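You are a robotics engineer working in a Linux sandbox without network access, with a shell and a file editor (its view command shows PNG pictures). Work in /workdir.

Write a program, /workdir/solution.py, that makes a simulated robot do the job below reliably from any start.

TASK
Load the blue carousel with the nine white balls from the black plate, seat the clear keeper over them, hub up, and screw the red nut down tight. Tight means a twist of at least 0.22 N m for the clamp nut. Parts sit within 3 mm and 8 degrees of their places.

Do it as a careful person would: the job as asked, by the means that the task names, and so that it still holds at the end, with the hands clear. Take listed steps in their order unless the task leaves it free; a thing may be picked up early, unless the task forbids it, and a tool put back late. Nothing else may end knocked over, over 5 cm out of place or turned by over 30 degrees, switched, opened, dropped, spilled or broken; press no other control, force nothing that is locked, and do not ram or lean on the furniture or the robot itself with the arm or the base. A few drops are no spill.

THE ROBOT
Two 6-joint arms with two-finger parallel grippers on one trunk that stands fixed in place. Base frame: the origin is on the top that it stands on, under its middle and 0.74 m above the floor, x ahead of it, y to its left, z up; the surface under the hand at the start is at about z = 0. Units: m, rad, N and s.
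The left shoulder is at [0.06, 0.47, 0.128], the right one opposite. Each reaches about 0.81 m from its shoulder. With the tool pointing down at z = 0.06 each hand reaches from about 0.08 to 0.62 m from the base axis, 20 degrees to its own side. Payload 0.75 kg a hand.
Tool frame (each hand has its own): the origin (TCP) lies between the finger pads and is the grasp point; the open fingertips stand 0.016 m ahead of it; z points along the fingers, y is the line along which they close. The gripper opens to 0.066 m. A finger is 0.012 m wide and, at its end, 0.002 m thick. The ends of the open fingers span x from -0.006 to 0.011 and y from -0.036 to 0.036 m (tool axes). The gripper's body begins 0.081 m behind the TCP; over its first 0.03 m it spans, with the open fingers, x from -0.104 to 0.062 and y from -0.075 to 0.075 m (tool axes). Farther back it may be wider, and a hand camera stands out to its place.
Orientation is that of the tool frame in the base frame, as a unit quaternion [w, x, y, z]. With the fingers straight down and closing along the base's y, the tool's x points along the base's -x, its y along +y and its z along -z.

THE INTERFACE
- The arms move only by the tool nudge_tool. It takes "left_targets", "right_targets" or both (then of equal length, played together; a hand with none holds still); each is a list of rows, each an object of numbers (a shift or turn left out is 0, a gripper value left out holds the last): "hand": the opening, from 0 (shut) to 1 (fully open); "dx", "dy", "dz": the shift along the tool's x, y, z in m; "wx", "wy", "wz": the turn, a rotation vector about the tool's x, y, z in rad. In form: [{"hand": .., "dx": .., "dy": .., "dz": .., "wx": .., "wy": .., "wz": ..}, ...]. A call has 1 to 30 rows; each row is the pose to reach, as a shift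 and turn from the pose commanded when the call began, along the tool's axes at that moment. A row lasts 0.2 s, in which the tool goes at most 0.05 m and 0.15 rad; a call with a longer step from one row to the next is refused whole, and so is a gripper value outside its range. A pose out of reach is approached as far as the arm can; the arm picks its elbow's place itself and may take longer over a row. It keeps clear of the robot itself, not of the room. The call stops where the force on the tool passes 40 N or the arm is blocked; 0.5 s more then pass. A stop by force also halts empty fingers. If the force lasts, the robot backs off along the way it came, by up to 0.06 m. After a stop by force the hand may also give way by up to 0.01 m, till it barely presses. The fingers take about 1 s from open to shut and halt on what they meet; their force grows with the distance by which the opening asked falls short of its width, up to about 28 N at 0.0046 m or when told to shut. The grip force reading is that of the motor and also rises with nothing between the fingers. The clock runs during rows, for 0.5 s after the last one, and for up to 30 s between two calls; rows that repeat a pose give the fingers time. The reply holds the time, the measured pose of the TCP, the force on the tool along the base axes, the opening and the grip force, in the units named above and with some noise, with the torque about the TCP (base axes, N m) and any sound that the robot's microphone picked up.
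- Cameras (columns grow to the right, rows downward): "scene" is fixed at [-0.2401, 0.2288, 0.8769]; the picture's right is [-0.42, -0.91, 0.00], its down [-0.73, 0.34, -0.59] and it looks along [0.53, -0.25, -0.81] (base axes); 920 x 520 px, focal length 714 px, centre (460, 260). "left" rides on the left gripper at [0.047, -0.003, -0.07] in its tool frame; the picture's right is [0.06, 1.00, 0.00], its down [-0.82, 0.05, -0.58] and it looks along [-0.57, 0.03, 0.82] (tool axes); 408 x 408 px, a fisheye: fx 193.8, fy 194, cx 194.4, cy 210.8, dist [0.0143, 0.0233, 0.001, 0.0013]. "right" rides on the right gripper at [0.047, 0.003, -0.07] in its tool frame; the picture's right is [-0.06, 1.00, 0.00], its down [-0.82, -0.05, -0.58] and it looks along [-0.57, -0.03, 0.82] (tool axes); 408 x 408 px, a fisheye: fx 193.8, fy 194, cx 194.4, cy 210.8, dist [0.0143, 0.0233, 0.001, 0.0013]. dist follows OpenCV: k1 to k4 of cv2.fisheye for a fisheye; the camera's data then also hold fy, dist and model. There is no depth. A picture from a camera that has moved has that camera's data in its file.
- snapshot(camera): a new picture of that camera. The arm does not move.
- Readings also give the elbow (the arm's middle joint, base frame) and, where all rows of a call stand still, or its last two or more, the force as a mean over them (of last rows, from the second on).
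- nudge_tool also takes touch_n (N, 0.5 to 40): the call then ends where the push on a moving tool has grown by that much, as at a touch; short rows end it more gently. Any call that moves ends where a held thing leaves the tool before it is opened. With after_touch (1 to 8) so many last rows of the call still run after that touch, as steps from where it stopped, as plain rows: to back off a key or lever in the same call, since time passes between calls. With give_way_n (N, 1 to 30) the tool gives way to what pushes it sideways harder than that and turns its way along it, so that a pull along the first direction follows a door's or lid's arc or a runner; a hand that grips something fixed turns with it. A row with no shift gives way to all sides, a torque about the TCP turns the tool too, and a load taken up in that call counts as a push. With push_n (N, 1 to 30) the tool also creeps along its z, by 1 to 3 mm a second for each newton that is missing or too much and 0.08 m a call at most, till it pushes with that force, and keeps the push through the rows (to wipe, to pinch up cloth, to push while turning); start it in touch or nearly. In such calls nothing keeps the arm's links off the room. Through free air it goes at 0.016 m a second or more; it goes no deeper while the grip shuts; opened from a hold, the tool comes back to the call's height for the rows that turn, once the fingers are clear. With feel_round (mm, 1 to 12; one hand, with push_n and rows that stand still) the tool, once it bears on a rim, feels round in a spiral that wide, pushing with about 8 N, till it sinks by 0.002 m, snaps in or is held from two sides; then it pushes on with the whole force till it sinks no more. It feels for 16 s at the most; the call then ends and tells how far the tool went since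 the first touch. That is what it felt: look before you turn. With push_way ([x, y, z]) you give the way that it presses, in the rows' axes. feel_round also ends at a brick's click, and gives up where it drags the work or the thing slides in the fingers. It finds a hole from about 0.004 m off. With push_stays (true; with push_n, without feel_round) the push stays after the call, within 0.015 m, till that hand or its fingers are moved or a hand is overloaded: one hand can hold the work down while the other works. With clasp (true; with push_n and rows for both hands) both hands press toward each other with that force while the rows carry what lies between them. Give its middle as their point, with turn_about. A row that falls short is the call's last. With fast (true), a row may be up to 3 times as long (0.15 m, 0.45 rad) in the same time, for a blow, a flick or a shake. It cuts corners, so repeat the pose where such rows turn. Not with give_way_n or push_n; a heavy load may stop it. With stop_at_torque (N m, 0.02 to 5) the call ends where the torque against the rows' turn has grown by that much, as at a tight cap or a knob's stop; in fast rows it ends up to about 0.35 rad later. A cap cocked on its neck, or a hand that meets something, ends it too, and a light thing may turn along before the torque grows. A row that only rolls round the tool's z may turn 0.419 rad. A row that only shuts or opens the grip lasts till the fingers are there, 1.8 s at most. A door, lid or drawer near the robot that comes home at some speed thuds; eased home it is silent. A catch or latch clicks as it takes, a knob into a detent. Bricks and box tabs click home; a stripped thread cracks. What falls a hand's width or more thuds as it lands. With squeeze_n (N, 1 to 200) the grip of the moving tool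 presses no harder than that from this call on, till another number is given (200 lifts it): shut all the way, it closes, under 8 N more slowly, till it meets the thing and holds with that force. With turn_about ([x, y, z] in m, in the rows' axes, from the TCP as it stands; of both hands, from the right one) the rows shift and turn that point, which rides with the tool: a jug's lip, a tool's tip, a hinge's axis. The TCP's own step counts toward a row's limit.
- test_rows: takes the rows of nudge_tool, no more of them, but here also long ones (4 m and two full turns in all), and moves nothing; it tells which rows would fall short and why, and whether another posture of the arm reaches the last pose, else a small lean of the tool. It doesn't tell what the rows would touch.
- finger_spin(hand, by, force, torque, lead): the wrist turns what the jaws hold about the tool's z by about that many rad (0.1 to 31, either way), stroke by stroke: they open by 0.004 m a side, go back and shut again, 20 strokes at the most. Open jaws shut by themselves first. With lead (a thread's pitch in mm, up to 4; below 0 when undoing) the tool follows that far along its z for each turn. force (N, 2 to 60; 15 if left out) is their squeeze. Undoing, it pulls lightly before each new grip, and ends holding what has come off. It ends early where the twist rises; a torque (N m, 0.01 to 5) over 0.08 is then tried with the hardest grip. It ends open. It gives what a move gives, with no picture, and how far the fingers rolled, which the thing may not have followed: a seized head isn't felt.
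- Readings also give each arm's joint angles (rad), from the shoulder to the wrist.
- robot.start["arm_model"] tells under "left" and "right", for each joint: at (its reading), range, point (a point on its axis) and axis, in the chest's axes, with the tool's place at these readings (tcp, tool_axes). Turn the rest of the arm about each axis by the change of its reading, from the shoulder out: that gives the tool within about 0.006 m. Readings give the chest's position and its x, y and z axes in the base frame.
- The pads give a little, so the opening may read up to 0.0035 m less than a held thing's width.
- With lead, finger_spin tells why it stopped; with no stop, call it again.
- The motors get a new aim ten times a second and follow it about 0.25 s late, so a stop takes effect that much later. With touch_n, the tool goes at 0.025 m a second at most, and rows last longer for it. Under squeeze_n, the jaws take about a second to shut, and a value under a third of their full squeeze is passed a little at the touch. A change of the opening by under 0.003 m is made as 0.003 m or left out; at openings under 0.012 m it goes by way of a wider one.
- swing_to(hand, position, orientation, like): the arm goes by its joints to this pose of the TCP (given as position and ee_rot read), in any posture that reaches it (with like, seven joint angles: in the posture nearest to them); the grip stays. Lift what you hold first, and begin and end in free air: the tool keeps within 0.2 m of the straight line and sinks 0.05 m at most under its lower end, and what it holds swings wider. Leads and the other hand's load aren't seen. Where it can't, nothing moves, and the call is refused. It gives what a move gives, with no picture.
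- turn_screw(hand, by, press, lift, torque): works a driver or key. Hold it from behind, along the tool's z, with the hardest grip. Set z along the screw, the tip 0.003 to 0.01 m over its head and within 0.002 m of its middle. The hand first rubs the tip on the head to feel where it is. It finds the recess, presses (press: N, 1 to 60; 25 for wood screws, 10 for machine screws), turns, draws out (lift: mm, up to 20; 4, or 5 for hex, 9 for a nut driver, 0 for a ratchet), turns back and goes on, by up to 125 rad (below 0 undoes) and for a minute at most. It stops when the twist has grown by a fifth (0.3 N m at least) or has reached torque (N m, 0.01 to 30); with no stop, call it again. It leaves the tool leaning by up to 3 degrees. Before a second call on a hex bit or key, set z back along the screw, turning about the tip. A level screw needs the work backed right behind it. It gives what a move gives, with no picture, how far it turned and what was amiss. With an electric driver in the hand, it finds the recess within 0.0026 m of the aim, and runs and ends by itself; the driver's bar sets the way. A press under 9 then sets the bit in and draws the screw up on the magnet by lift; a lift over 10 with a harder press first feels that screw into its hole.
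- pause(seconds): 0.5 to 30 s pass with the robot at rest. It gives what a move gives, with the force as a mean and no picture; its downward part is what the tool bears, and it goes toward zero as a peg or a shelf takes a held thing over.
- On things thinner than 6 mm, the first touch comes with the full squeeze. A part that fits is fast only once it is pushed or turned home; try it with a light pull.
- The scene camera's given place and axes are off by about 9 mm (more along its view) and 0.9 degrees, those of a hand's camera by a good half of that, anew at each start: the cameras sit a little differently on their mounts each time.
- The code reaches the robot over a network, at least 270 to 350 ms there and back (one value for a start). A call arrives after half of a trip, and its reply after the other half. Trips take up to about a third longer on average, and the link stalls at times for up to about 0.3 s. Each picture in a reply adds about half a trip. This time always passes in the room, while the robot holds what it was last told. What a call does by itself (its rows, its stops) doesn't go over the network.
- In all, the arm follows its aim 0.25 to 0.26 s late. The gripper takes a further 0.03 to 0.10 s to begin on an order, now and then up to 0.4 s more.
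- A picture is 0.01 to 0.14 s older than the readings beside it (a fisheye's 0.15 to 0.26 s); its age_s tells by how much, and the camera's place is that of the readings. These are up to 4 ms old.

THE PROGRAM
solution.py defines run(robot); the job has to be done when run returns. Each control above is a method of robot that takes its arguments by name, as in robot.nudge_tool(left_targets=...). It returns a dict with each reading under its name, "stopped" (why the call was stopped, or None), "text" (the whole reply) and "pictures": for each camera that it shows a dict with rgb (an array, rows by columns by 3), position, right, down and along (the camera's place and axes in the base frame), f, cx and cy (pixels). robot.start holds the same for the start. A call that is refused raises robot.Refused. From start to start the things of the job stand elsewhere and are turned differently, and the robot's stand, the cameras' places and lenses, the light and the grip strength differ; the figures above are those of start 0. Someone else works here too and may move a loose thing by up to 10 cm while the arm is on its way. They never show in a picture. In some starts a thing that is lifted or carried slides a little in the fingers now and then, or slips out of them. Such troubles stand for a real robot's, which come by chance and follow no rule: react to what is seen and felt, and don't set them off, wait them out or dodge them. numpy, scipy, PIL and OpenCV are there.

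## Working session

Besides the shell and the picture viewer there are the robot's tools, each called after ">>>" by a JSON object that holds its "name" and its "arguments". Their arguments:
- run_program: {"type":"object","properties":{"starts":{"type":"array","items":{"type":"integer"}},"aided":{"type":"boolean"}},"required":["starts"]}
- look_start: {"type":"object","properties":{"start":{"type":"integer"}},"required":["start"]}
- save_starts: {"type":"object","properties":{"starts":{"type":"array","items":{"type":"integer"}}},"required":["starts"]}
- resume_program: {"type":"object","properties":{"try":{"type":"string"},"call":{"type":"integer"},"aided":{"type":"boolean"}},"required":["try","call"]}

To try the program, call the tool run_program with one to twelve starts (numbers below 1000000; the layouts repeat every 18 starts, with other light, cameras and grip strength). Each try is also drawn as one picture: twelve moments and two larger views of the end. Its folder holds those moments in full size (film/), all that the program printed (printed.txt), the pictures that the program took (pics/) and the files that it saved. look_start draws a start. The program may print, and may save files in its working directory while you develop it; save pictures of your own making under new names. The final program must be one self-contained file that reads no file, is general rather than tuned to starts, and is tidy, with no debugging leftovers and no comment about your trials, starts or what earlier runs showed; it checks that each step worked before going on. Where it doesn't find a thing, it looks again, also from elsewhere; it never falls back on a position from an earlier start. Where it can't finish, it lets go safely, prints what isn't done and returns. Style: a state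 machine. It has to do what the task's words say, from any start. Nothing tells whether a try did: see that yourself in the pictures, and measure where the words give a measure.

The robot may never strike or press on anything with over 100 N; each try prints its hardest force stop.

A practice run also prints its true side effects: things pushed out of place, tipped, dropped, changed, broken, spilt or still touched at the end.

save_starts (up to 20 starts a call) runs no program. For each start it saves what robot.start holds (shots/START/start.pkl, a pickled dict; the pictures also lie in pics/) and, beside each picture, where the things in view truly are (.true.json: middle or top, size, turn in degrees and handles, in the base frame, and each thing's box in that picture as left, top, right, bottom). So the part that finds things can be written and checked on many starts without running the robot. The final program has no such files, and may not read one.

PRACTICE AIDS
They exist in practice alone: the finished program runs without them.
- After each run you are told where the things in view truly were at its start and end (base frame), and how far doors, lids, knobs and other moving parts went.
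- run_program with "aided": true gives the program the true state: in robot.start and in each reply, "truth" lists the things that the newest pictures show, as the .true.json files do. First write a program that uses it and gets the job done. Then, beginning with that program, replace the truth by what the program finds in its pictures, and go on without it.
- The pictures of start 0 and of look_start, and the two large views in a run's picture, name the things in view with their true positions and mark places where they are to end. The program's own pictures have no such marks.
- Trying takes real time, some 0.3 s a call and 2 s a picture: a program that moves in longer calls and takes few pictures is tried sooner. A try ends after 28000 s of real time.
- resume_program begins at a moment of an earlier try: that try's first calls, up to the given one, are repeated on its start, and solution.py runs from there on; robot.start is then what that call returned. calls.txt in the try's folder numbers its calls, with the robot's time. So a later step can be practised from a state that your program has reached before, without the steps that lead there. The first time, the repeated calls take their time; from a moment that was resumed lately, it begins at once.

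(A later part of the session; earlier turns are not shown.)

```bash
cd /workdir && for r in 0 10 11 16; do echo == $r; grep -n "STATE\|TROUBLE\|fit \|view \|^carousel\|held\|hold" runs/007_start$r/log.txt | cut -c1-150 | awk '{printf "%s; ", $0} /STATE/{print ""}' | sed 's/[0-9]*: *//g' | cut -c1-700 | sed -n '1,3p;8,9p;20,26p'; done
```

```text
== 0
STATE survey left [0 0 0 0 0 0 0 0 0]; 
view 0 scene; fit carousel 0.98 360; carousel [ 0.2395 -0.041  -0.0211] -0.1179 [-0.0153  0.0067] [0 0 0 0 0 0 0 0 0]; STATE check_pockets left [0 0 0 0 0 0 0 0 0]; 
view 1 left; fit fingers 0.99; view 2 left; fit carousel 0.31 111; fit carousel 0.95 342; carousel [ 0.2389 -0.0245  0.    ] -0.1375 [0. 0.] [0 0 0 0 0 0 0 0 0]; view 3 left; fit carousel 0.97 338; carousel [ 0.2384 -0.0238  0.    ] -0.1320 [0. 0.] [0 0 0 0 0 0 0 0 0]; view 4 left; fit carousel 0.94 317; carousel [ 0.2381 -0.0228  0.    ] -0.1151 [0. 0.] [0 0 0 0 0 0 0 0 0]; view 5 left; fit carousel 0.94 325; carousel [ 0.238  -0.0224  0.    ] -0.1155 [0. 0.] [0 0 0 0 0 0 0 0 0]; view 6 left; fit carousel 0.99 363; carousel [ 0.2385 -0.0221 -0.0002] -0.1132 [0.0024 0.0003] [0 0 0 0 0 0 0 0 0]; STATE fetch_ball left [0 0 0 0 0 0 0 0 0]; 
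view 11 left; STATE seat_ball left [0 0 0 0 0 0 0 1 1]; 
view 12 left; fit again 0.94; ball hold [ 2.4816 -0.3267  4.5096] True; fit carousel 0.98 204; carousel [ 0.2381 -0.0223 -0.0002] -0.1141 [-0.0009 -0.0013] [0 0 0 0 0 0 0 1 1]; STATE fetch_ball left [0 0 0 0 0 0 1 1 1]; 
view 23 left; STATE seat_ball left [1 1 1 1 0 1 1 1 1]; 
view 24 left; fit again 0.91; ball hold [ 3.9372 -0.2263  3.8575] True; fit carousel 0.94 203; carousel [ 0.2382 -0.0221  0.    ] -0.1156 [-0.0032 -0.0014] [1 1 1 1 0 1 1 1 1]; STATE check_pockets left [1 1 1 1 1 1 1 1 1]; 
view 25 left; fit carousel 0.84 318; carousel [ 0.2383 -0.0223  0.    ] -0.1149 [0.0014 0.0032] [1 1 1 1 1 1 1 1 1]; STATE check_keeper left [1 1 1 1 1 1 1 1 1]; 
STATE fetch_keeper left [1 1 1 1 1 1 1 1 1]; 
view 26 scene; fit keeper 0.97 388; view 27 right; fit fingers 1.00; view 28 right; fit carousel 0.24 93; fit carousel 0.82 311; carousel [ 0.2312 -0.0234  0.    ] -0.1658 [0. 0.] [1 1 1 1 1 1 1 1 1]; view 29 right; fit carousel 0.86 305; carousel [ 0.2323 -0.0195  0.    ] -0.1500 [0. 0.] [1 1 1 1 1 1 1 1 1]; view 30 right; fit carousel 0.86 274; carousel [ 0.2323 -0.0209  0.    ] -0.1224 [0. 0.] [1 1 1 1 1 1 1 1 1]; view 31 right; fit carousel 0.90 314; carousel [ 0.2318 -0.0226  0.    ] -0.1188 [0. 0.] [1 1 1 1 1 1 1 1 1]; view 32 right; fit keeper 0.95 349; view 33 right; fit keeper 0.93 314; STATE seat_keeper right [1 1 1 1 1 1 1 1 1]; 
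view 34 right; fit again 0.77; held [ 1.6649 -0.4588 23.8402] [-0.     -0.0105] at [-2.449  -0.8836 98.8569] [-0.0055  0.0026]; fit carousel 0.63 155; carousel [ 0.2318 -0.023  -0.0003] -0.1180 [-0.0019 -0.0018] [1 1 1 1 1 1 1 1 1]; view 35 right; fit again 0.81; held [ 1.6471 -0.4003 23.8971] [-0.0002 -0.0103] at [-0.5906 -0.6392 71.538 ] [-0.0028 -0.0003]; STATE check_keeper right [1 1 1 1 1 1 1 1 1]; 
view 36 right; fit carousel 0.41 140; view 37 right; fit carousel 0.31 107; view 38 right; fit carousel 0.27 98; view 39 scene; fit carousel 0.72 266; carousel [ 0.2403 -0.0412 -0.0225] -0.1183 [-0.0178  0.0005] [1 1 1 1 1 1 1 1 1]; TROUBLE the carousel is not where it was; STATE check_keeper right [1 1 1 1 1 1 1 1 1]; 
== 10
STATE survey left [0 0 0 0 0 0 0 0 0]; 
view 0 scene; fit carousel 0.97 357; carousel [ 0.2404 -0.0547 -0.0177] -0.1839 [-0.0052  0.0085] [0 0 0 0 0 0 0 0 0]; STATE check_pockets left [0 0 0 0 0 0 0 0 0]; 
view 1 left; fit fingers 0.99; view 2 left; fit carousel 0.97 355; carousel [ 0.2411 -0.0604  0.    ] -0.1532 [0. 0.] [0 0 0 0 0 0 0 0 0]; view 3 left; fit carousel 0.96 329; carousel [ 0.24   -0.0588  0.    ] -0.1855 [0. 0.] [0 0 0 0 0 0 0 0 0]; view 4 left; fit carousel 0.88 303; carousel [ 0.2397 -0.0594  0.    ] -0.1941 [0. 0.] [0 0 0 0 0 0 0 0 0]; view 5 left; fit carousel 0.95 339; carousel [ 0.2395 -0.0587  0.    ] -0.1916 [0. 0.] [0 0 0 0 0 0 0 0 0]; view 6 left; fit carousel 0.97 356; carousel [ 0.2396 -0.0586 -0.0001] -0.1900 [0.0016 0.0009] [0 0 0 0 0 0 0 0 0]; STATE fetch_ball left [0 0 0 0 0 0 0 0 0]; 
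view 11 left; STATE seat_ball left [0 0 0 0 0 0 1 1 0]; 
view 12 left; fit again 0.79; ball hold [3.9248 0.0002 8.3268] True; fit carousel 0.92 210; carousel [ 0.2399 -0.0582  0.0001] -0.1908 [ 0.0019 -0.0025] [0 0 0 0 0 0 1 1 0]; STATE fetch_ball left [1 0 0 0 0 0 1 1 0]; 
view 23 right; fit fingers 0.98; view 24 right; fit carousel 0.20 74; fit carousel 0.78 288; carousel [ 0.2391 -0.0602  0.    ] -0.2258 [0. 0.] [1 1 1 1 1 1 1 1 0]; view 25 right; fit carousel 0.86 293; carousel [ 0.2386 -0.0572  0.    ] -0.1910 [0. 0.] [1 1 1 1 1 1 1 1 0]; view 26 right; fit carousel 0.81 266; carousel [ 0.2383 -0.0574  0.    ] -0.1979 [0. 0.] [1 1 1 1 1 1 1 1 0]; view 27 right; fit carousel 0.89 316; carousel [ 0.2378 -0.0589  0.    ] -0.1989 [0. 0.] [1 1 1 1 1 1 1 1 0]; STATE check_pockets right [1 1 1 1 1 1 1 1 0]; 
view 28 right; fit carousel 0.82 310; carousel [ 0.2374 -0.0586 -0.0005] -0.2001 [ 0.0016 -0.0004] [1 1 1 1 1 1 1 1 0]; STATE fetch_ball right [1 1 1 1 1 1 1 1 0]; 
view 29 right; fit carousel 0.92 323; carousel [ 0.2371 -0.0585 -0.0001] -0.1995 [0.0079 0.0013] [1 1 1 1 1 1 1 1 0]; STATE seat_ball right [1 1 1 1 0 1 1 1 0]; 
view 30 right; fit again 0.85; ball hold [ 2.9002 -0.318   2.9668] True; fit carousel 0.90 209; carousel [ 0.2371 -0.0592 -0.0003] -0.2018 [-0.0039 -0.0031] [1 1 1 1 0 1 1 1 0]; STATE fetch_ball right [1 1 1 1 0 1 1 1 1]; 
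STATE check_pockets left [1 1 1 1 0 1 1 1 1]; 
view 31 left; fit carousel 0.86 321; carousel [ 0.2395 -0.0585  0.    ] -0.1912 [0.0023 0.0007] [1 1 1 1 0 1 1 1 1]; STATE fetch_ball left [1 1 1 1 0 1 1 1 1]; 
view 32 left; STATE seat_ball left [1 1 1 1 0 1 1 1 1]; 
== 11
STATE survey left [0 0 0 0 0 0 0 0 0]; 
view 0 scene; fit carousel 0.99 363; carousel [ 0.3306  0.0085 -0.0047] -0.1389 [ 0.0031 -0.0025] [0 0 0 0 0 0 0 0 0]; STATE check_pockets left [0 0 0 0 0 0 0 0 0]; 
view 1 left; fit fingers 0.96; view 2 left; fit carousel 0.21 75; fit carousel 0.97 344; carousel [0.3275 0.0076 0.    ] -0.1744 [0. 0.] [0 0 0 0 0 0 0 0 0]; view 3 left; fit carousel 0.97 335; carousel [0.327  0.0076 0.    ] -0.1623 [0. 0.] [0 0 0 0 0 0 0 0 0]; view 4 left; fit carousel 0.94 319; carousel [0.3267 0.0082 0.    ] -0.1437 [0. 0.] [0 0 0 0 0 0 0 0 0]; view 5 left; fit carousel 0.96 334; carousel [0.3267 0.0094 0.    ] -0.1396 [0. 0.] [0 0 0 0 0 0 0 0 0]; view 6 left; fit carousel 0.97 356; carousel [ 0.3263  0.0103 -0.0004] -0.1393 [-0.0052  0.0015] [0 0 0 0 0 0 0 0 0]; STATE fetch_ball left [0 0 0 0 0 0 0 0 0]; 
view 11 left; STATE seat_ball left [0 0 0 0 0 0 0 1 1]; 
view 12 left; fit again 0.94; ball hold [4.4907 0.0915 7.5258] True; fit carousel 0.91 263; carousel [ 0.3269  0.0098 -0.001 ] -0.1371 [ 0.0003 -0.0079] [0 0 0 0 0 0 0 1 1]; STATE fetch_ball left [1 0 0 0 0 0 0 1 1]; 
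view 23 left; STATE seat_ball left [1 1 1 1 0 1 1 1 1]; 
view 24 left; fit again 0.97; ball hold [5.1032 0.0967 6.365 ] True; fit carousel 0.89 203; carousel [0.3265 0.0087 0.0003] -0.1406 [-0.0034 -0.0049] [1 1 1 1 0 1 1 1 1]; STATE check_pockets left [1 1 1 1 1 1 1 1 1]; 
view 25 left; fit carousel 0.85 319; carousel [ 0.3264  0.0104 -0.0004] -0.1394 [-0.0055  0.0006] [1 1 1 1 1 1 1 1 1]; STATE check_keeper left [1 1 1 1 1 1 1 1 1]; 
STATE fetch_keeper left [1 1 1 1 1 1 1 1 1]; 
view 26 scene; fit keeper 0.98 392; fit keeper 0.11 43; view 27 right; fit fingers 0.97; view 28 right; fit carousel 0.21 78; fit carousel 0.87 327; carousel [0.3292 0.005  0.    ] -0.0774 [0. 0.] [1 1 1 1 1 1 1 1 1]; view 29 right; fit carousel 0.86 289; carousel [0.3286 0.0045 0.    ] -0.1377 [0. 0.] [1 1 1 1 1 1 1 1 1]; view 30 right; fit carousel 0.83 269; carousel [0.3282 0.0028 0.    ] -0.1505 [0. 0.] [1 1 1 1 1 1 1 1 1]; view 31 right; fit carousel 0.88 265; carousel [0.3277 0.002  0.    ] -0.1500 [0. 0.] [1 1 1 1 1 1 1 1 1]; view 32 right; fit keeper 0.94 375; view 33 right; fit keeper 0.92 311; STATE seat_keeper right [1 1 1 1 1 1 1 1 1]; 
view 34 right; fit again 0.78; held [ 3.9484  0.6614 22.0988] [0.0008 0.1487] at [-0.53   -0.6638 98.9667] [-0.0007  0.0054]; fit carousel 0.64 158; carousel [ 0.3269  0.0023 -0.0006] -0.1484 [ 0.0031 -0.0017] [1 1 1 1 1 1 1 1 1]; view 35 right; fit again 0.81; held [ 4.0585  0.6135 22.0464] [0.0009 0.1561] at [ 0.1296 -0.192  73.8802] [-0.0103  0.0066]; STATE check_keeper right [1 1 1 1 1 1 1 1 1]; 
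view 36 right; fit carousel 0.40 137; view 37 right; fit carousel 0.46 163; view 38 right; fit carousel 0.52 191; carousel [ 0.3285  0.0022 -0.0011] -0.1497 [0.004  0.0013] [1 1 1 1 1 1 1 1 1]; fit again 0.77; STATE check_nut right [1 1 1 1 1 1 1 1 1]; 
== 16
STATE survey left [0 0 0 0 0 0 0 0 0]; 
view 0 scene; fit carousel 0.99 363; carousel [ 0.2396  0.0805 -0.0001] -0.1289 [ 0.0104 -0.001 ] [0 0 0 0 0 0 0 0 0]; STATE check_pockets left [0 0 0 0 0 0 0 0 0]; 
view 1 left; fit fingers 1.00; view 2 left; fit carousel 0.96 352; carousel [0.2582 0.0619 0.    ] -0.1816 [0. 0.] [0 0 0 0 0 0 0 0 0]; view 3 left; fit carousel 0.95 327; carousel [0.2582 0.0616 0.    ] -0.1670 [0. 0.] [0 0 0 0 0 0 0 0 0]; view 4 left; fit carousel 0.91 310; carousel [0.2598 0.0575 0.    ] -0.1555 [0. 0.] [0 0 0 0 0 0 0 0 0]; view 5 left; fit carousel 0.97 333; carousel [0.2597 0.0588 0.    ] -0.1517 [0. 0.] [0 0 0 0 0 0 0 0 0]; view 6 left; fit carousel 0.96 354; carousel [ 0.2599  0.0591 -0.0004] -0.1505 [-0.0018  0.0006] [0 0 0 0 0 0 0 0 0]; STATE fetch_ball left [0 0 0 0 0 0 0 0 0]; 
view 11 left; fit again 0.97; ball hold [2.9362 0.1929 3.5321] True; fit carousel 0.97 161; carousel [0.2597 0.0589 0.0001] -0.1510 [-0.0064  0.0013] [0 0 0 0 0 0 0 0 1]; STATE fetch_ball left [0 0 0 0 0 0 0 1 1]; 
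view 12 left; STATE seat_ball left [0 0 0 0 0 0 0 1 1]; 
view 23 left; STATE fetch_ball left [1 1 0 0 0 1 1 1 1]; 
view 24 left; STATE seat_ball left [1 1 0 0 0 1 1 1 1]; 
view 25 left; fit again 0.91; ball hold [3.1328 0.1224 5.1151] True; fit carousel 0.91 162; carousel [0.2594 0.0589 0.0003] -0.1504 [-0.0062 -0.0005] [1 1 0 0 0 1 1 1 1]; STATE fetch_ball left [1 1 0 0 1 1 1 1 1]; 
view 26 left; STATE fetch_ball left [1 1 0 0 1 1 1 1 1]; 
view 27 left; STATE seat_ball left [1 1 0 0 1 1 1 1 1]; 
view 28 left; fit again 0.85; ball hold [2.8193 0.1155 5.6039] True; fit carousel 0.89 160; carousel [0.259  0.0592 0.0008] -0.1502 [-0.0037 -0.0035] [1 1 0 0 1 1 1 1 1]; STATE fetch_ball left [1 1 0 1 1 1 1 1 1]; 
view 29 left; STATE seat_ball left [1 1 0 1 1 1 1 1 1]; 
```

```bash
cd /workdir && wc -l src/*.py && cat src/a_base.py src/b_view.py src/c_parts.py
```

```text
   99 src/a_base.py
  216 src/b_view.py
  235 src/c_parts.py
  375 src/d_arm.py
  557 src/e_job.py
 1482 total
"""Load the carousel with nine balls, seat the keeper over them and screw the nut tight.

Each arm first calibrates its joints and its hand camera on its own fingers and on the
carousel. From then on every part is located by fitting its outline to a fresh picture.
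The job itself is the state machine in class Job.
"""
import itertools

import cv2
import numpy as np
from scipy import ndimage
from scipy.optimize import least_squares
from scipy.spatial.transform import Rotation
import dev  #DEV

# Sizes of the parts in metres. A part's frame has its origin under its middle, z up.
BALL_R = 0.02135
SEAT_Z = 0.031                       # middle of a ball that sits in a pocket
CAROUSEL_R, FOOT_Z, DECK_Z, POCKET_R = 0.097, 0.0013, 0.016, 0.0151
BOSS_R, BOSS_Z, STUD_R, STUD_Z = 0.015, 0.0468, 0.004, 0.082
KEEPER_R, SHEET_Z, HOLE_R = 0.093, (0.0008, 0.0032), 0.01473
HUB_R, HUB_Z, HUB_EDGE_Z, BORE_R = 0.016, 0.018, 0.0168, 0.00445
NUT_R, NUT_Z, COLLAR_Z = 0.017, 0.017, 0.005
SECTOR = 2 * np.pi / 9
RING = 0.072 * np.array([[np.cos(k * SECTOR), np.sin(k * SECTOR), 0.0] for k in range(9)])
TABLE = (-0.12, 0.70, -0.62, 0.62)   # x and y limits of the area that is searched
FULL_OPENING = 0.066
UP = np.array([0.0, 0.0, 1.0])


# ---------------------------------------------------------------- geometry

def unit(v):
    return v / np.maximum(np.linalg.norm(v, axis=-1, keepdims=True), 1e-12)


def rotation(vector):
    return cv2.Rodrigues(np.asarray(vector, float))[0]


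def rotation_vector(R):
    return Rotation.from_matrix(R).as_rotvec()


def nearest_rotation(M):
    u, _, vt = np.linalg.svd(M)
    return u @ vt


def wrap(angle, period=2 * np.pi):
    return (angle + period / 2) % period - period / 2


def flat_distance(a, b):
    return np.linalg.norm((np.asarray(a) - b)[..., :2], axis=-1)


class Pose:
    """A rigid placement; pose @ x maps another pose or an array of points."""

    def __init__(self, p, R=np.eye(3)):
        self.p, self.R = np.array(p, float), np.array(R, float)

    @classmethod
    def upright(cls, p, yaw=0.0, lean=(0.0, 0.0)):
        return cls(p, rotation([lean[0], lean[1], 0.0]) @ rotation(yaw * UP))

    def __matmul__(self, other):
        if isinstance(other, Pose):
            return Pose(self.R @ other.p + self.p, self.R @ other.R)
        return np.asarray(other) @ self.R.T + self.p

    def inverse(self):
        return Pose(-self.R.T @ self.p, self.R.T)

    def shifted(self, shift):
        return Pose(self.p + shift, self.R)

    @property
    def lean(self):
        """The horizontal rotation vector that tips the vertical onto this pose's z."""
        axis = np.cross(UP, self.R[:, 2])
        return unit(axis)[:2] * np.arctan2(np.linalg.norm(axis), self.R[2, 2])

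    @property
    def tilt(self):
        return float(np.linalg.norm(self.lean))

    @property
    def yaw(self):
        level = rotation(np.r_[-self.lean, 0.0]) @ self.R
        return float(np.arctan2(level[1, 0], level[0, 0]))


FLIP = Pose(np.zeros(3), np.diag([-1.0, 1.0, -1.0]))   # from an upright frame to the tool's


def tool_down(p, yaw=0.0, lean=(0.0, 0.0)):
    return Pose.upright(p, yaw, lean) @ FLIP


# ---------------------------------------------------------------- pictures

def camera_pose(picture):
    axes = np.array([picture["right"], picture["down"], picture["along"]], float).T
    return Pose(picture["position"], nearest_rotation(axes))


def sample(image, pixels):
    """Interpolate an image at an array of (column, row) places; zero outside it."""
    flat = np.nan_to_num(pixels, nan=-9.0).reshape(-1, 2).astype(np.float32)
    padded = np.resize(flat, (len(flat) // 512 + 1, 512, 2))
    values = cv2.remap(image, padded[..., 0], padded[..., 1], cv2.INTER_LINEAR)
    values = values.reshape((-1,) + image.shape[2:])[:len(flat)]
    return values.reshape(pixels.shape[:-1] + image.shape[2:])


class View:
    """A picture with its lens, its camera's pose and a mask of the usable pixels."""

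    def __init__(self, picture, pose=None, balance=np.ones(3)):
        self.image = (picture["rgb"] * balance).astype(np.float32)
        self.pose = pose or camera_pose(picture)
        self.focal = np.array([picture["f"], picture.get("fy", picture["f"])])
        self.centre = np.array([picture["cx"], picture["cy"]])
        self.distortion = picture.get("dist")
        self.usable = np.zeros(self.image.shape[:2], np.float32)
        self.usable[2:-2, 2:-2] = 1
        if self.distortion is not None:
            rows, columns = np.indices(self.usable.shape)
            off_axis = np.hypot(columns - self.centre[0], rows - self.centre[1])
            self.usable[off_axis > 1.16 * self.focal[0]] = 0

    def pixels(self, points):
        local = (points - self.pose.p) @ self.pose.R
        if self.distortion is None:
            return local[..., :2] / np.maximum(local[..., 2:], 1e-3) * self.focal + self.centre
        radius = np.hypot(local[..., 0], local[..., 1]) + 1e-12
        angle = np.arctan2(radius, local[..., 2])
        bent = angle * np.polyval(np.r_[self.distortion[::-1], 1.0], angle ** 2)
        return local[..., :2] * (bent / radius)[..., None] * self.focal + self.centre

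    def sees(self, pixels):
        return sample(self.usable, pixels) > 0.99

    def hide(self, polygon):
        """Mask the pixels that a polygon in space covers."""
        steps = np.linspace(0, 1, 12, endpoint=False)[:, None, None]
        dense = polygon + steps * (np.roll(polygon, -1, 0) - polygon)
        corners = self.pixels(dense.transpose(1, 0, 2).reshape(-1, 3)).round().astype(np.int32)
        cv2.fillPoly(self.usable, [corners], 0)
        cv2.polylines(self.usable, [corners], True, 0, 4)

    def hide_sphere(self, centre, radius):
        self.hide(sphere(self.pose.p, centre, 16, radius=radius)[:, :3])

    def excess(self, channel, other):
        """How much one colour channel exceeds another, from -1 to 1."""
        a, b = self.image[..., channel], self.image[..., other]
        return (a - b) / (a + b + 25)

    def from_above(self, image, height, step):
        """A level grid over the table, an image's values on it, and where those are valid."""
        x, y = np.meshgrid(np.arange(*TABLE[:2], step), np.arange(*TABLE[2:], step), indexing="ij")
        grid = np.stack([x, y, np.full_like(x, height)], -1)
        pixels = self.pixels(grid)
        steep = flat_distance(grid, self.pose.p) < 2.2 * (self.pose.p[2] - height)
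        return grid, sample(image, pixels), self.sees(pixels) & steep

    def edges(self, pixels, normals, reach, change):
        """The strongest edge across each pixel: its offset along the normal and its strength.

        A row of change is the way in which the colour changes along the normal, or zero.
        """
        offsets = np.arange(-reach - 1, reach + 1.01, 0.5)
        lines = pixels[:, None] + offsets[None, :, None] * normals[:, None]
        sideways = normals[:, None, ::-1] * [-1, 1]
        profile = sum(sample(self.image, lines + k * sideways) for k in (-1, 0, 1)) / 3
        slope = profile[:, 2:] - profile[:, :-2]
        size = np.linalg.norm(slope, axis=2)
        signed = np.einsum("nsc,nc->ns", slope, change)
        strength = np.where(change.any(1)[:, None], np.clip(2 * signed, 0, size), size)
        clear = self.sees(lines)
        strength *= clear[:, 2:] & clear[:, :-2]
        offsets = offsets[1:-1]
        best = np.argmax((strength * (1 - 0.4 * (offsets / reach) ** 2))[:, 1:-1], 1) + 1
        before, peak, after = (strength[np.arange(len(best)), best + k] for k in (-1, 0, 1))
        between = 0.5 * (before - after) / np.minimum(before - 2 * peak + after, -1e-6)
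        is_peak = (peak >= before) & (peak >= after)
        return offsets[best] + 0.5 * np.clip(between, -1, 1), peak * is_peak


def colour_balance(picture):
    """Channel gains that make the grey table top neutral in this camera's pictures."""
    view = View(picture)
    _, colours, valid = view.from_above(view.image, 0.0, 0.01)
    colours = colours[valid]
    pale = colours[colours.min(1) > 0.72 * colours.max(1)]
    if len(pale) < 50:
        return np.ones(3)
    grey = np.median(pale[pale.sum(1) >= np.percentile(pale.sum(1), 40)], 0)
    return grey.mean() / np.maximum(grey, 1)


# ---------------------------------------------------------------- outlines and their fit
# An outline has one row per point: place, outward direction, tangent, colour change outward.

ANY = np.zeros(3)
DARKER = -unit(np.ones(3))
LESS_BLUE = unit(np.array([1.0, 0.3, -0.6]))
LESS_TEAL = unit(np.array([1.0, -0.35, -0.35]))
LESS_RED = unit(np.array([-0.7, 0.5, 0.5]))


def circle(centre, radius, count, change=ANY, axis=UP):
    first = unit(np.cross(axis, [0.6, 0.8, 0.0] if abs(axis[2]) > 0.5 else UP))
    angles = np.arange(count)[:, None] * 2 * np.pi / count
    outward = np.cos(angles) * first + np.sin(angles) * np.cross(axis, first)
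    return np.hstack([centre + radius * outward, outward, np.cross(axis, outward),
                      np.tile(change, (count, 1))])


def wall(eye, centre, radius, low, high, count, change=ANY, hole=False):
    """The silhouette of an upright cylinder or bore: its lower edge where its wall shows."""
    rows = circle(centre + high * UP, radius, count, change)
    facing = np.sum(rows[:, 3:6] * (eye - rows[:, :3]), 1) > 0
    rows[facing != hole, 2] += low - high
    return rows


def sphere(eye, centre, count, change=ANY, radius=BALL_R):
    nearness = min(radius / np.linalg.norm(eye - centre), 0.7)
    axis = unit(eye - centre)
    return circle(centre + axis * radius * nearness, radius * np.sqrt(1 - nearness ** 2), count, change, axis)


def unhidden(rows, eye, blockers):
    """The rows that are not behind any of the blocking spheres (centre, radius)."""
    for centre, radius in blockers:
        sight = rows[:, :3] - eye
        length = np.linalg.norm(sight, axis=1)
        along = sight @ (centre - eye) / length
        miss = np.sum((centre - eye) ** 2) - along ** 2
        rows = rows[(miss > radius ** 2) | (along > length - 0.002)]
    return rows


def edge_evidence(view, pose, outline, reach):
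    """For the visible outline points: place, pixel, normal, offset and strength of the edge."""
    rows = outline(pose.inverse() @ view.pose.p)
    rows = rows[view.sees(view.pixels(pose @ rows[:, :3]))]
    points = pose @ rows[:, :3]
    pixels = view.pixels(points)
    normals = unit(view.pixels(points + 1e-4 * rows[:, 6:9] @ pose.R.T) - pixels)[:, ::-1] * [1, -1]
    outward = view.pixels(points + 1e-4 * rows[:, 3:6] @ pose.R.T) - pixels
    normals *= np.where(np.sum(normals * outward, 1) < 0, -1, 1)[:, None]
    if not len(rows):
        return points, pixels, normals, np.zeros(0), np.zeros(0)
    return (points, pixels, normals) + view.edges(pixels, normals, reach, rows[:, 9:])


def support(view, pose, outline, within=0.9):
    """The share of the visible outline that lies on edges, and the number of such points."""
    *_, offsets, strengths = edge_evidence(view, pose, outline, 3.5)
    hits = int(np.sum((np.abs(offsets) < within) & (strengths > 4)))
    return hits / max(len(offsets), 1), hits


def fit(view, pose, outline, reaches, spread, expected=None):
    """Move a pose until its outline lies on the picture's edges.

    spread tells how far the pose may plausibly be from the expected one: turns about the
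    base's axes, then shifts along them.
    """
    expected = expected or pose
    stiffness = 1 / np.asarray(spread, float) ** 2
    for reach in reaches:
        points, pixels, normals, offsets, strengths = edge_evidence(view, pose, outline, reach)
        if np.sum(strengths > 3) < 6:
            break
        pull = np.stack([np.sum((view.pixels(points + 1e-5 * axis) - pixels) * normals, 1)
                         for axis in np.eye(3)], 1) / 1e-5
        slope = np.hstack([np.cross(points - pose.p, pull), pull])
        drift = np.r_[rotation_vector(pose.R @ expected.R.T), pose.p - expected.p]
        trust = np.clip((strengths - 3) / 12, 0, 1)
        step = np.zeros(6)
        for scale in np.geomspace(reach, max(0.35, reach / 7), 5):
            weights = trust / (1 + ((slope @ step - offsets) / scale) ** 2)
            step = np.linalg.solve(slope.T @ (slope * weights[:, None]) + np.diag(stiffness),
                                   slope.T @ (weights * offsets) - stiffness * drift)
        pose = Pose(pose.p + step[3:], rotation(step[:3]) @ pose.R)
    return pose


def peaks(score, floor, separation, count):
    """Index pairs of the highest local maxima of a score map."""
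    found = np.argwhere((score >= ndimage.maximum_filter(score, separation)) & (score > floor))
    return [tuple(at) for at in found[np.argsort(-score[tuple(found.T)])][:count]]


def disc_candidates(view, image, height, inner, outer, floor, step, ignore=None):
    """Places where an image is higher on one level ring (least, most radius) than on another."""
    grid, values, valid = view.from_above(image, height, step)
    if ignore is not None:
        valid &= sample(ignore.astype(np.float32), view.pixels(grid)) < 0.5
    span = np.arange(-int(outer[1] / step), int(outer[1] / step) + 1) * step
    radii = np.hypot(*np.meshgrid(span, span))
    score = 0
    for (least, most), sign in ((inner, 1), (outer, -1)):
        kernel = ((radii >= least) & (radii <= most)).astype(np.float32)
        total, seen = (cv2.filter2D(layer.astype(np.float32), -1, kernel / kernel.sum(),
                                    borderType=cv2.BORDER_CONSTANT)
                       for layer in (values * valid, valid))
        score = score + np.where(seen > 0.2, sign * total / (seen + 0.1), -1)
    return [grid[at] - height * UP for at in peaks(score, floor, int(inner[1] / step), 4)]


# ---------------------------------------------------------------- the parts

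def carousel_rim(eye):
    return wall(eye, np.zeros(3), CAROUSEL_R, FOOT_Z, DECK_Z, 120, LESS_BLUE)


def carousel_outline(filled, covered):
    """The carousel with balls in the filled pockets; covered leaves out the boss."""
    balls = [seat + SEAT_Z * UP for seat in RING[filled]]
    blockers = [(ball, 1.06 * BALL_R) for ball in balls] + [(0.036 * UP, 1.2 * BOSS_R)]

    def outline(eye):
        rows = [carousel_rim(eye)] + [sphere(eye, ball, 32, DARKER) for ball in balls]
        rows += [circle(seat + DECK_Z * UP, POCKET_R, 24) for seat in RING[~filled]]
        if not covered:
            rows.append(circle(BOSS_Z * UP, BOSS_R, 32))
        return unhidden(np.vstack(rows), eye, blockers)
    return outline


def keeper_rim(eye):
    return wall(eye, np.zeros(3), KEEPER_R, *SHEET_Z, 120, LESS_TEAL)


def keeper_holes(eye):
    return np.vstack([wall(eye, seat, HOLE_R, *SHEET_Z, 24, -LESS_TEAL, hole=True)
                      for seat in RING])


def keeper_hub(eye):
    return np.vstack([circle(HUB_EDGE_Z * UP, HUB_R, 48), circle(HUB_EDGE_Z * UP, BORE_R, 16)])


def keeper_outline(eye):
    sheet = np.vstack([keeper_rim(eye), keeper_holes(eye)])
    return np.vstack([unhidden(sheet, eye, [(0.01 * UP, 1.2 * HUB_R)]), keeper_hub(eye)])


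def nut_outline(eye):
    return np.vstack([wall(eye, np.zeros(3), NUT_R, COLLAR_Z, NUT_Z, 64, LESS_RED),
                      circle(NUT_Z * UP, BORE_R, 20)])


def ball_outline(eye):
    return sphere(eye, np.zeros(3), 48)


def standing(tilt, height):
    """The spread for fit of a thing that stands level, anywhere on the table."""
    return [tilt, tilt, 1.0, 0.1, 0.1, height]


def whiteness(view, centres):
    """For balls at these places: the share of white on them, and the share that is in view."""
    shares = []
    for centre in centres:
        rim = sphere(view.pose.p, centre, 16)[:, :3]
        pixels = view.pixels(np.vstack([centre + k * (rim - centre) for k in (0.3, 0.55, 0.8)]))
        seen = view.sees(pixels)
        colours = sample(view.image, pixels)[seen]
        white = (colours.min(1) > 60) & (colours[:, 2] < 1.3 * colours[:, 0]) \
            & (colours[:, 0] < 1.6 * colours[:, 2])
        shares.append((np.sum(white) / max(len(white), 1), np.mean(seen)))
    return np.array(shares).T


def best_turn(pose, merit):
    """The pose, turned about its own z within one sector, for which merit is highest."""
    turns = np.linspace(-SECTOR / 2, SECTOR / 2, 20, endpoint=False)
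    return max((pose @ Pose.upright(np.zeros(3), turn) for turn in turns), key=merit)


def pocket_states(view, pose, known):
    """Which pockets hold a ball; pockets that are out of sight keep their known state."""
    white, seen = whiteness(view, pose @ (RING + SEAT_Z * UP))
    return np.where(seen > 0.4, white > 0.8, known)


def find_carousel(view, spread, near=None, filled=np.zeros(9, bool), covered=False):
    """The carousel's pose and which pockets hold a ball, or None. The numbering of near is kept.

    Seen through the keeper (covered), the pockets keep their known states.
    """
    def states_at(pose):
        return filled if covered else pocket_states(view, pose, filled)

    def outline_at(pose):
        return carousel_outline(states_at(pose), covered)

    def refine(pose):
        level = Pose.upright(pose.p * [1, 1, 0], pose.yaw)
        for reach in (6, 4, 3, 2, 1.5):
            pose = fit(view, pose, outline_at(pose), [reach], spread, level)
        share, hits = support(view, pose, outline_at(pose))
        dev.show(view, pose, outline_at(pose), f"carousel {share:.2f} {hits}")  #DEV
        return (share if hits > 60 else 0), pose

    results = [refine(near)] if near else []
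    if not results or results[0][0] < 0.6:
        blue = np.clip(view.excess(2, 0), 0, 0.25)
        for place in disc_candidates(view, blue, DECK_Z, (0.0, 0.092), (0.102, 0.12), 0.05, 0.004)[:2]:
            pose = Pose.upright(place, near.yaw if near else 0.0)
            pose = fit(view, pose, carousel_rim, (14, 9, 6, 3), np.minimum(spread, [0.05] * 2 + [1] * 4))
            results.append(refine(best_turn(pose, lambda at: support(view, at, outline_at(at), 2.0)[0])))
    share, pose = max(results, key=lambda result: result[0], default=(0, None))
    return (pose, states_at(pose)) if share > 0.5 else None


def find_keeper(view, spread, carousel, near=None):
    """The pose of the keeper where it lies on the table, or None."""
    def refine(pose):
        level = Pose.upright(pose.p * [1, 1, 0], pose.yaw)
        pose = fit(view, pose, keeper_outline, (6, 4, 3, 2, 1.5), spread, level)
        share, hits = support(view, pose, keeper_outline, 1.2)
        dev.show(view, pose, keeper_outline, f"keeper {share:.2f} {hits}")  #DEV
        return (share if hits > 60 and flat_distance(pose.p, carousel.p) > 0.05 else 0), pose

    results = [refine(near)] if near else []
    if not results or results[0][0] < 0.6:
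        teal = np.clip(view.excess(1, 0), -0.02, 0.08)
        other = (view.excess(2, 1) > 0.09) | (view.image.max(2) < 45)
        for place in disc_candidates(view, teal, SHEET_Z[1], (0.02, 0.09), (0.097, 0.115), 0.008, 0.004, other):
            pose = fit(view, Pose(place), keeper_rim, (12, 8, 5, 3), spread)
            results.append(refine(best_turn(pose, lambda at: support(view, at, keeper_holes, 2.0)[0])))
    share, pose = max(results, key=lambda result: result[0], default=(0, None))
    return pose if share > 0.5 else None


def redness(view):
    return np.clip(np.minimum(view.excess(0, 1), view.excess(0, 2)), 0, 0.25)


def find_nut(view, spread, height=0.0):
    """The pose of the nut where it stands at about this height, or None."""
    for place in disc_candidates(view, redness(view), height + NUT_Z - 0.003,
                                 (0.0, 0.017), (0.024, 0.034), 0.08, 0.002):
        pose = fit(view, Pose(place + height * UP), nut_outline, (8, 5, 3, 2, 1.5), spread)
        share, hits = support(view, pose, nut_outline, 1.2)
        dev.show(view, pose, nut_outline, f"nut {share:.2f} {hits}")  #DEV
        if share > 0.5 and hits > 20:
            return pose
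    return None


def fit_ball(view, centre, spread):
    """The middle of the white ball that is near this place, or None."""
    size = view.focal[0] * BALL_R / np.linalg.norm(centre - view.pose.p)
    reaches = np.maximum([0.3 * size, 0.18 * size, 0.1 * size, 0, 0], 1.5)
    pose = fit(view, Pose(centre), ball_outline, reaches, [1e-3] * 3 + list(spread))
    share, hits = support(view, pose, ball_outline)
    white, seen = whiteness(view, [pose.p])[:, 0]
    dev.show(view, pose, ball_outline, f"ball {share:.2f} {hits} {white:.2f} {pose.p[2]:.4f}")  #DEV
    return pose.p if share > 0.6 and hits >= 20 and white > 0.85 else None


def find_again(view, expected, outline, spread):
    """The pose of a part that may have slid or tipped a little from the expected one, or None."""
    across = view.pose.R[:, 0]
    starts = [expected]
    starts += [Pose(expected.p, rotation(angle * across) @ expected.R) for angle in (0.12, -0.12, 0.25, -0.25)]
    starts += [expected.shifted(shift) for shift in 0.006 * np.vstack([np.eye(3), -np.eye(3)])]
    best = (0.4, None)
    for start in starts:
        pose = fit(view, start, outline, (8, 6, 4, 3, 2, 1.5), spread, expected)
        share, hits = support(view, pose, outline)
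        if share > best[0] and hits >= 20:
            best = (share, pose)
        if best[0] > 0.7:
            break
    dev.show(view, best[1] or expected, outline, f"again {best[0]:.2f}")  #DEV
    return best[1]


def find_balls(view, slack):
    """The middles of the balls in view; slack is the doubt about their height."""
    white = cv2.GaussianBlur(view.image.min(2), (0, 0), 0.8)
    grid, level, valid = view.from_above(white, SEAT_Z - 0.004, 0.003)
    valid &= level > 70
    centres = grid[valid]
    sight = unit(centres - view.pose.p)
    first = unit(np.cross(sight, [0.6, 0.8, 0.0]))
    pixels = view.pixels(centres)
    across, along = (view.pixels(centres + BALL_R * way) - pixels for way in (first, np.cross(sight, first)))
    angles = np.arange(16)[:, None, None] * np.pi / 8
    spokes = np.cos(angles) * across + np.sin(angles) * along
    inside, outside = sample(white, pixels + 0.75 * spokes), sample(white, pixels + 1.25 * spokes)
    contrast = 0.2 * np.tanh(4 * (inside - outside) / (inside + outside + 20))
    score = np.zeros(valid.shape)
    score[valid] = np.mean(contrast * view.sees(pixels + 1.25 * spokes), 0)
    balls = []
    for at in peaks(ndimage.uniform_filter(score, 2), 0.03, 9, 30):
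        ball = fit_ball(view, grid[at], (0.05, 0.05, 0.03))
        plausible = ball is not None and BALL_R - slack < ball[2] < DECK_Z + BALL_R + slack
        if plausible and all(flat_distance(ball, other) > BALL_R for other in balls):
            balls.append(ball)
    return balls


# ---------------------------------------------------------------- the fingers, in the tool's frame

FINGER_EDGES = 1e-3 * np.array([[[-23.8, 6.2, -45.0], [-2.8, 0.3, 12.7]],     # inner
                                [[0.7, 0.0, 15.75], [5.6, 0.0, 15.75]],       # tip
                                [[8.7, 3.1, 12.9], [15.2, 17.8, -20.0]]])     # outer
FINGER_SHADE = 1e-3 * np.array([[-33, 7, -68], [-1.7, 0, 16], [8.1, 0, 16], [8.1, 2, 16],
                                [19, 26, -38], [28, 30, -46], [28, 70, -52], [28, 200, -70],
                                [-60, 200, -95], [-60, 7, -95]])


def finger_outline(opening):
    rows = []
    for side in ([1, 1, 1], [1, -1, 1]):
        for (start, end), count, outward in zip(FINGER_EDGES, (24, 5, 20),
                                                ([0, -1, 0], [0, -1, 0], [1, 0, 0])):
            places = np.linspace(start, end, count) + [0, opening / 2, 0]
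            rest = np.r_[np.multiply(outward, side), unit(end - start) * side, -DARKER]
            rows.append(np.hstack([places * side, np.tile(rest, (count, 1))]))
    rows = np.vstack(rows)
    return lambda eye: rows


def find_mount(picture, nominal, opening):
    """The hand camera's pose in the tool's frame, from the fingers in its picture, or None."""
    view, outline = View(picture, nominal), finger_outline(opening)
    rows = outline(None)
    shifts = 0.003 * (np.indices((11, 11, 11)).reshape(3, -1).T - 5)
    grey = np.log(cv2.GaussianBlur(view.image.mean(2), (0, 0), 1.5) + 20)
    beside, within = (sample(grey, view.pixels(rows[:, :3] + k * rows[:, 3:6] + shifts[:, None]))
                      for k in (0.0015, -0.0015))
    start = Pose(shifts[np.argmax(np.sum(np.clip(beside - within, 0, 1), 1))])
    fingers = fit(view, start, outline, (8, 5, 3, 2, 1.5), [0.008] * 3 + [0.05] * 3)
    share = support(view, fingers, outline)[0]
    dev.show(view, fingers, outline, f"fingers {share:.2f}")  #DEV
    return fingers.inverse() @ nominal if share > 0.75 else None
```

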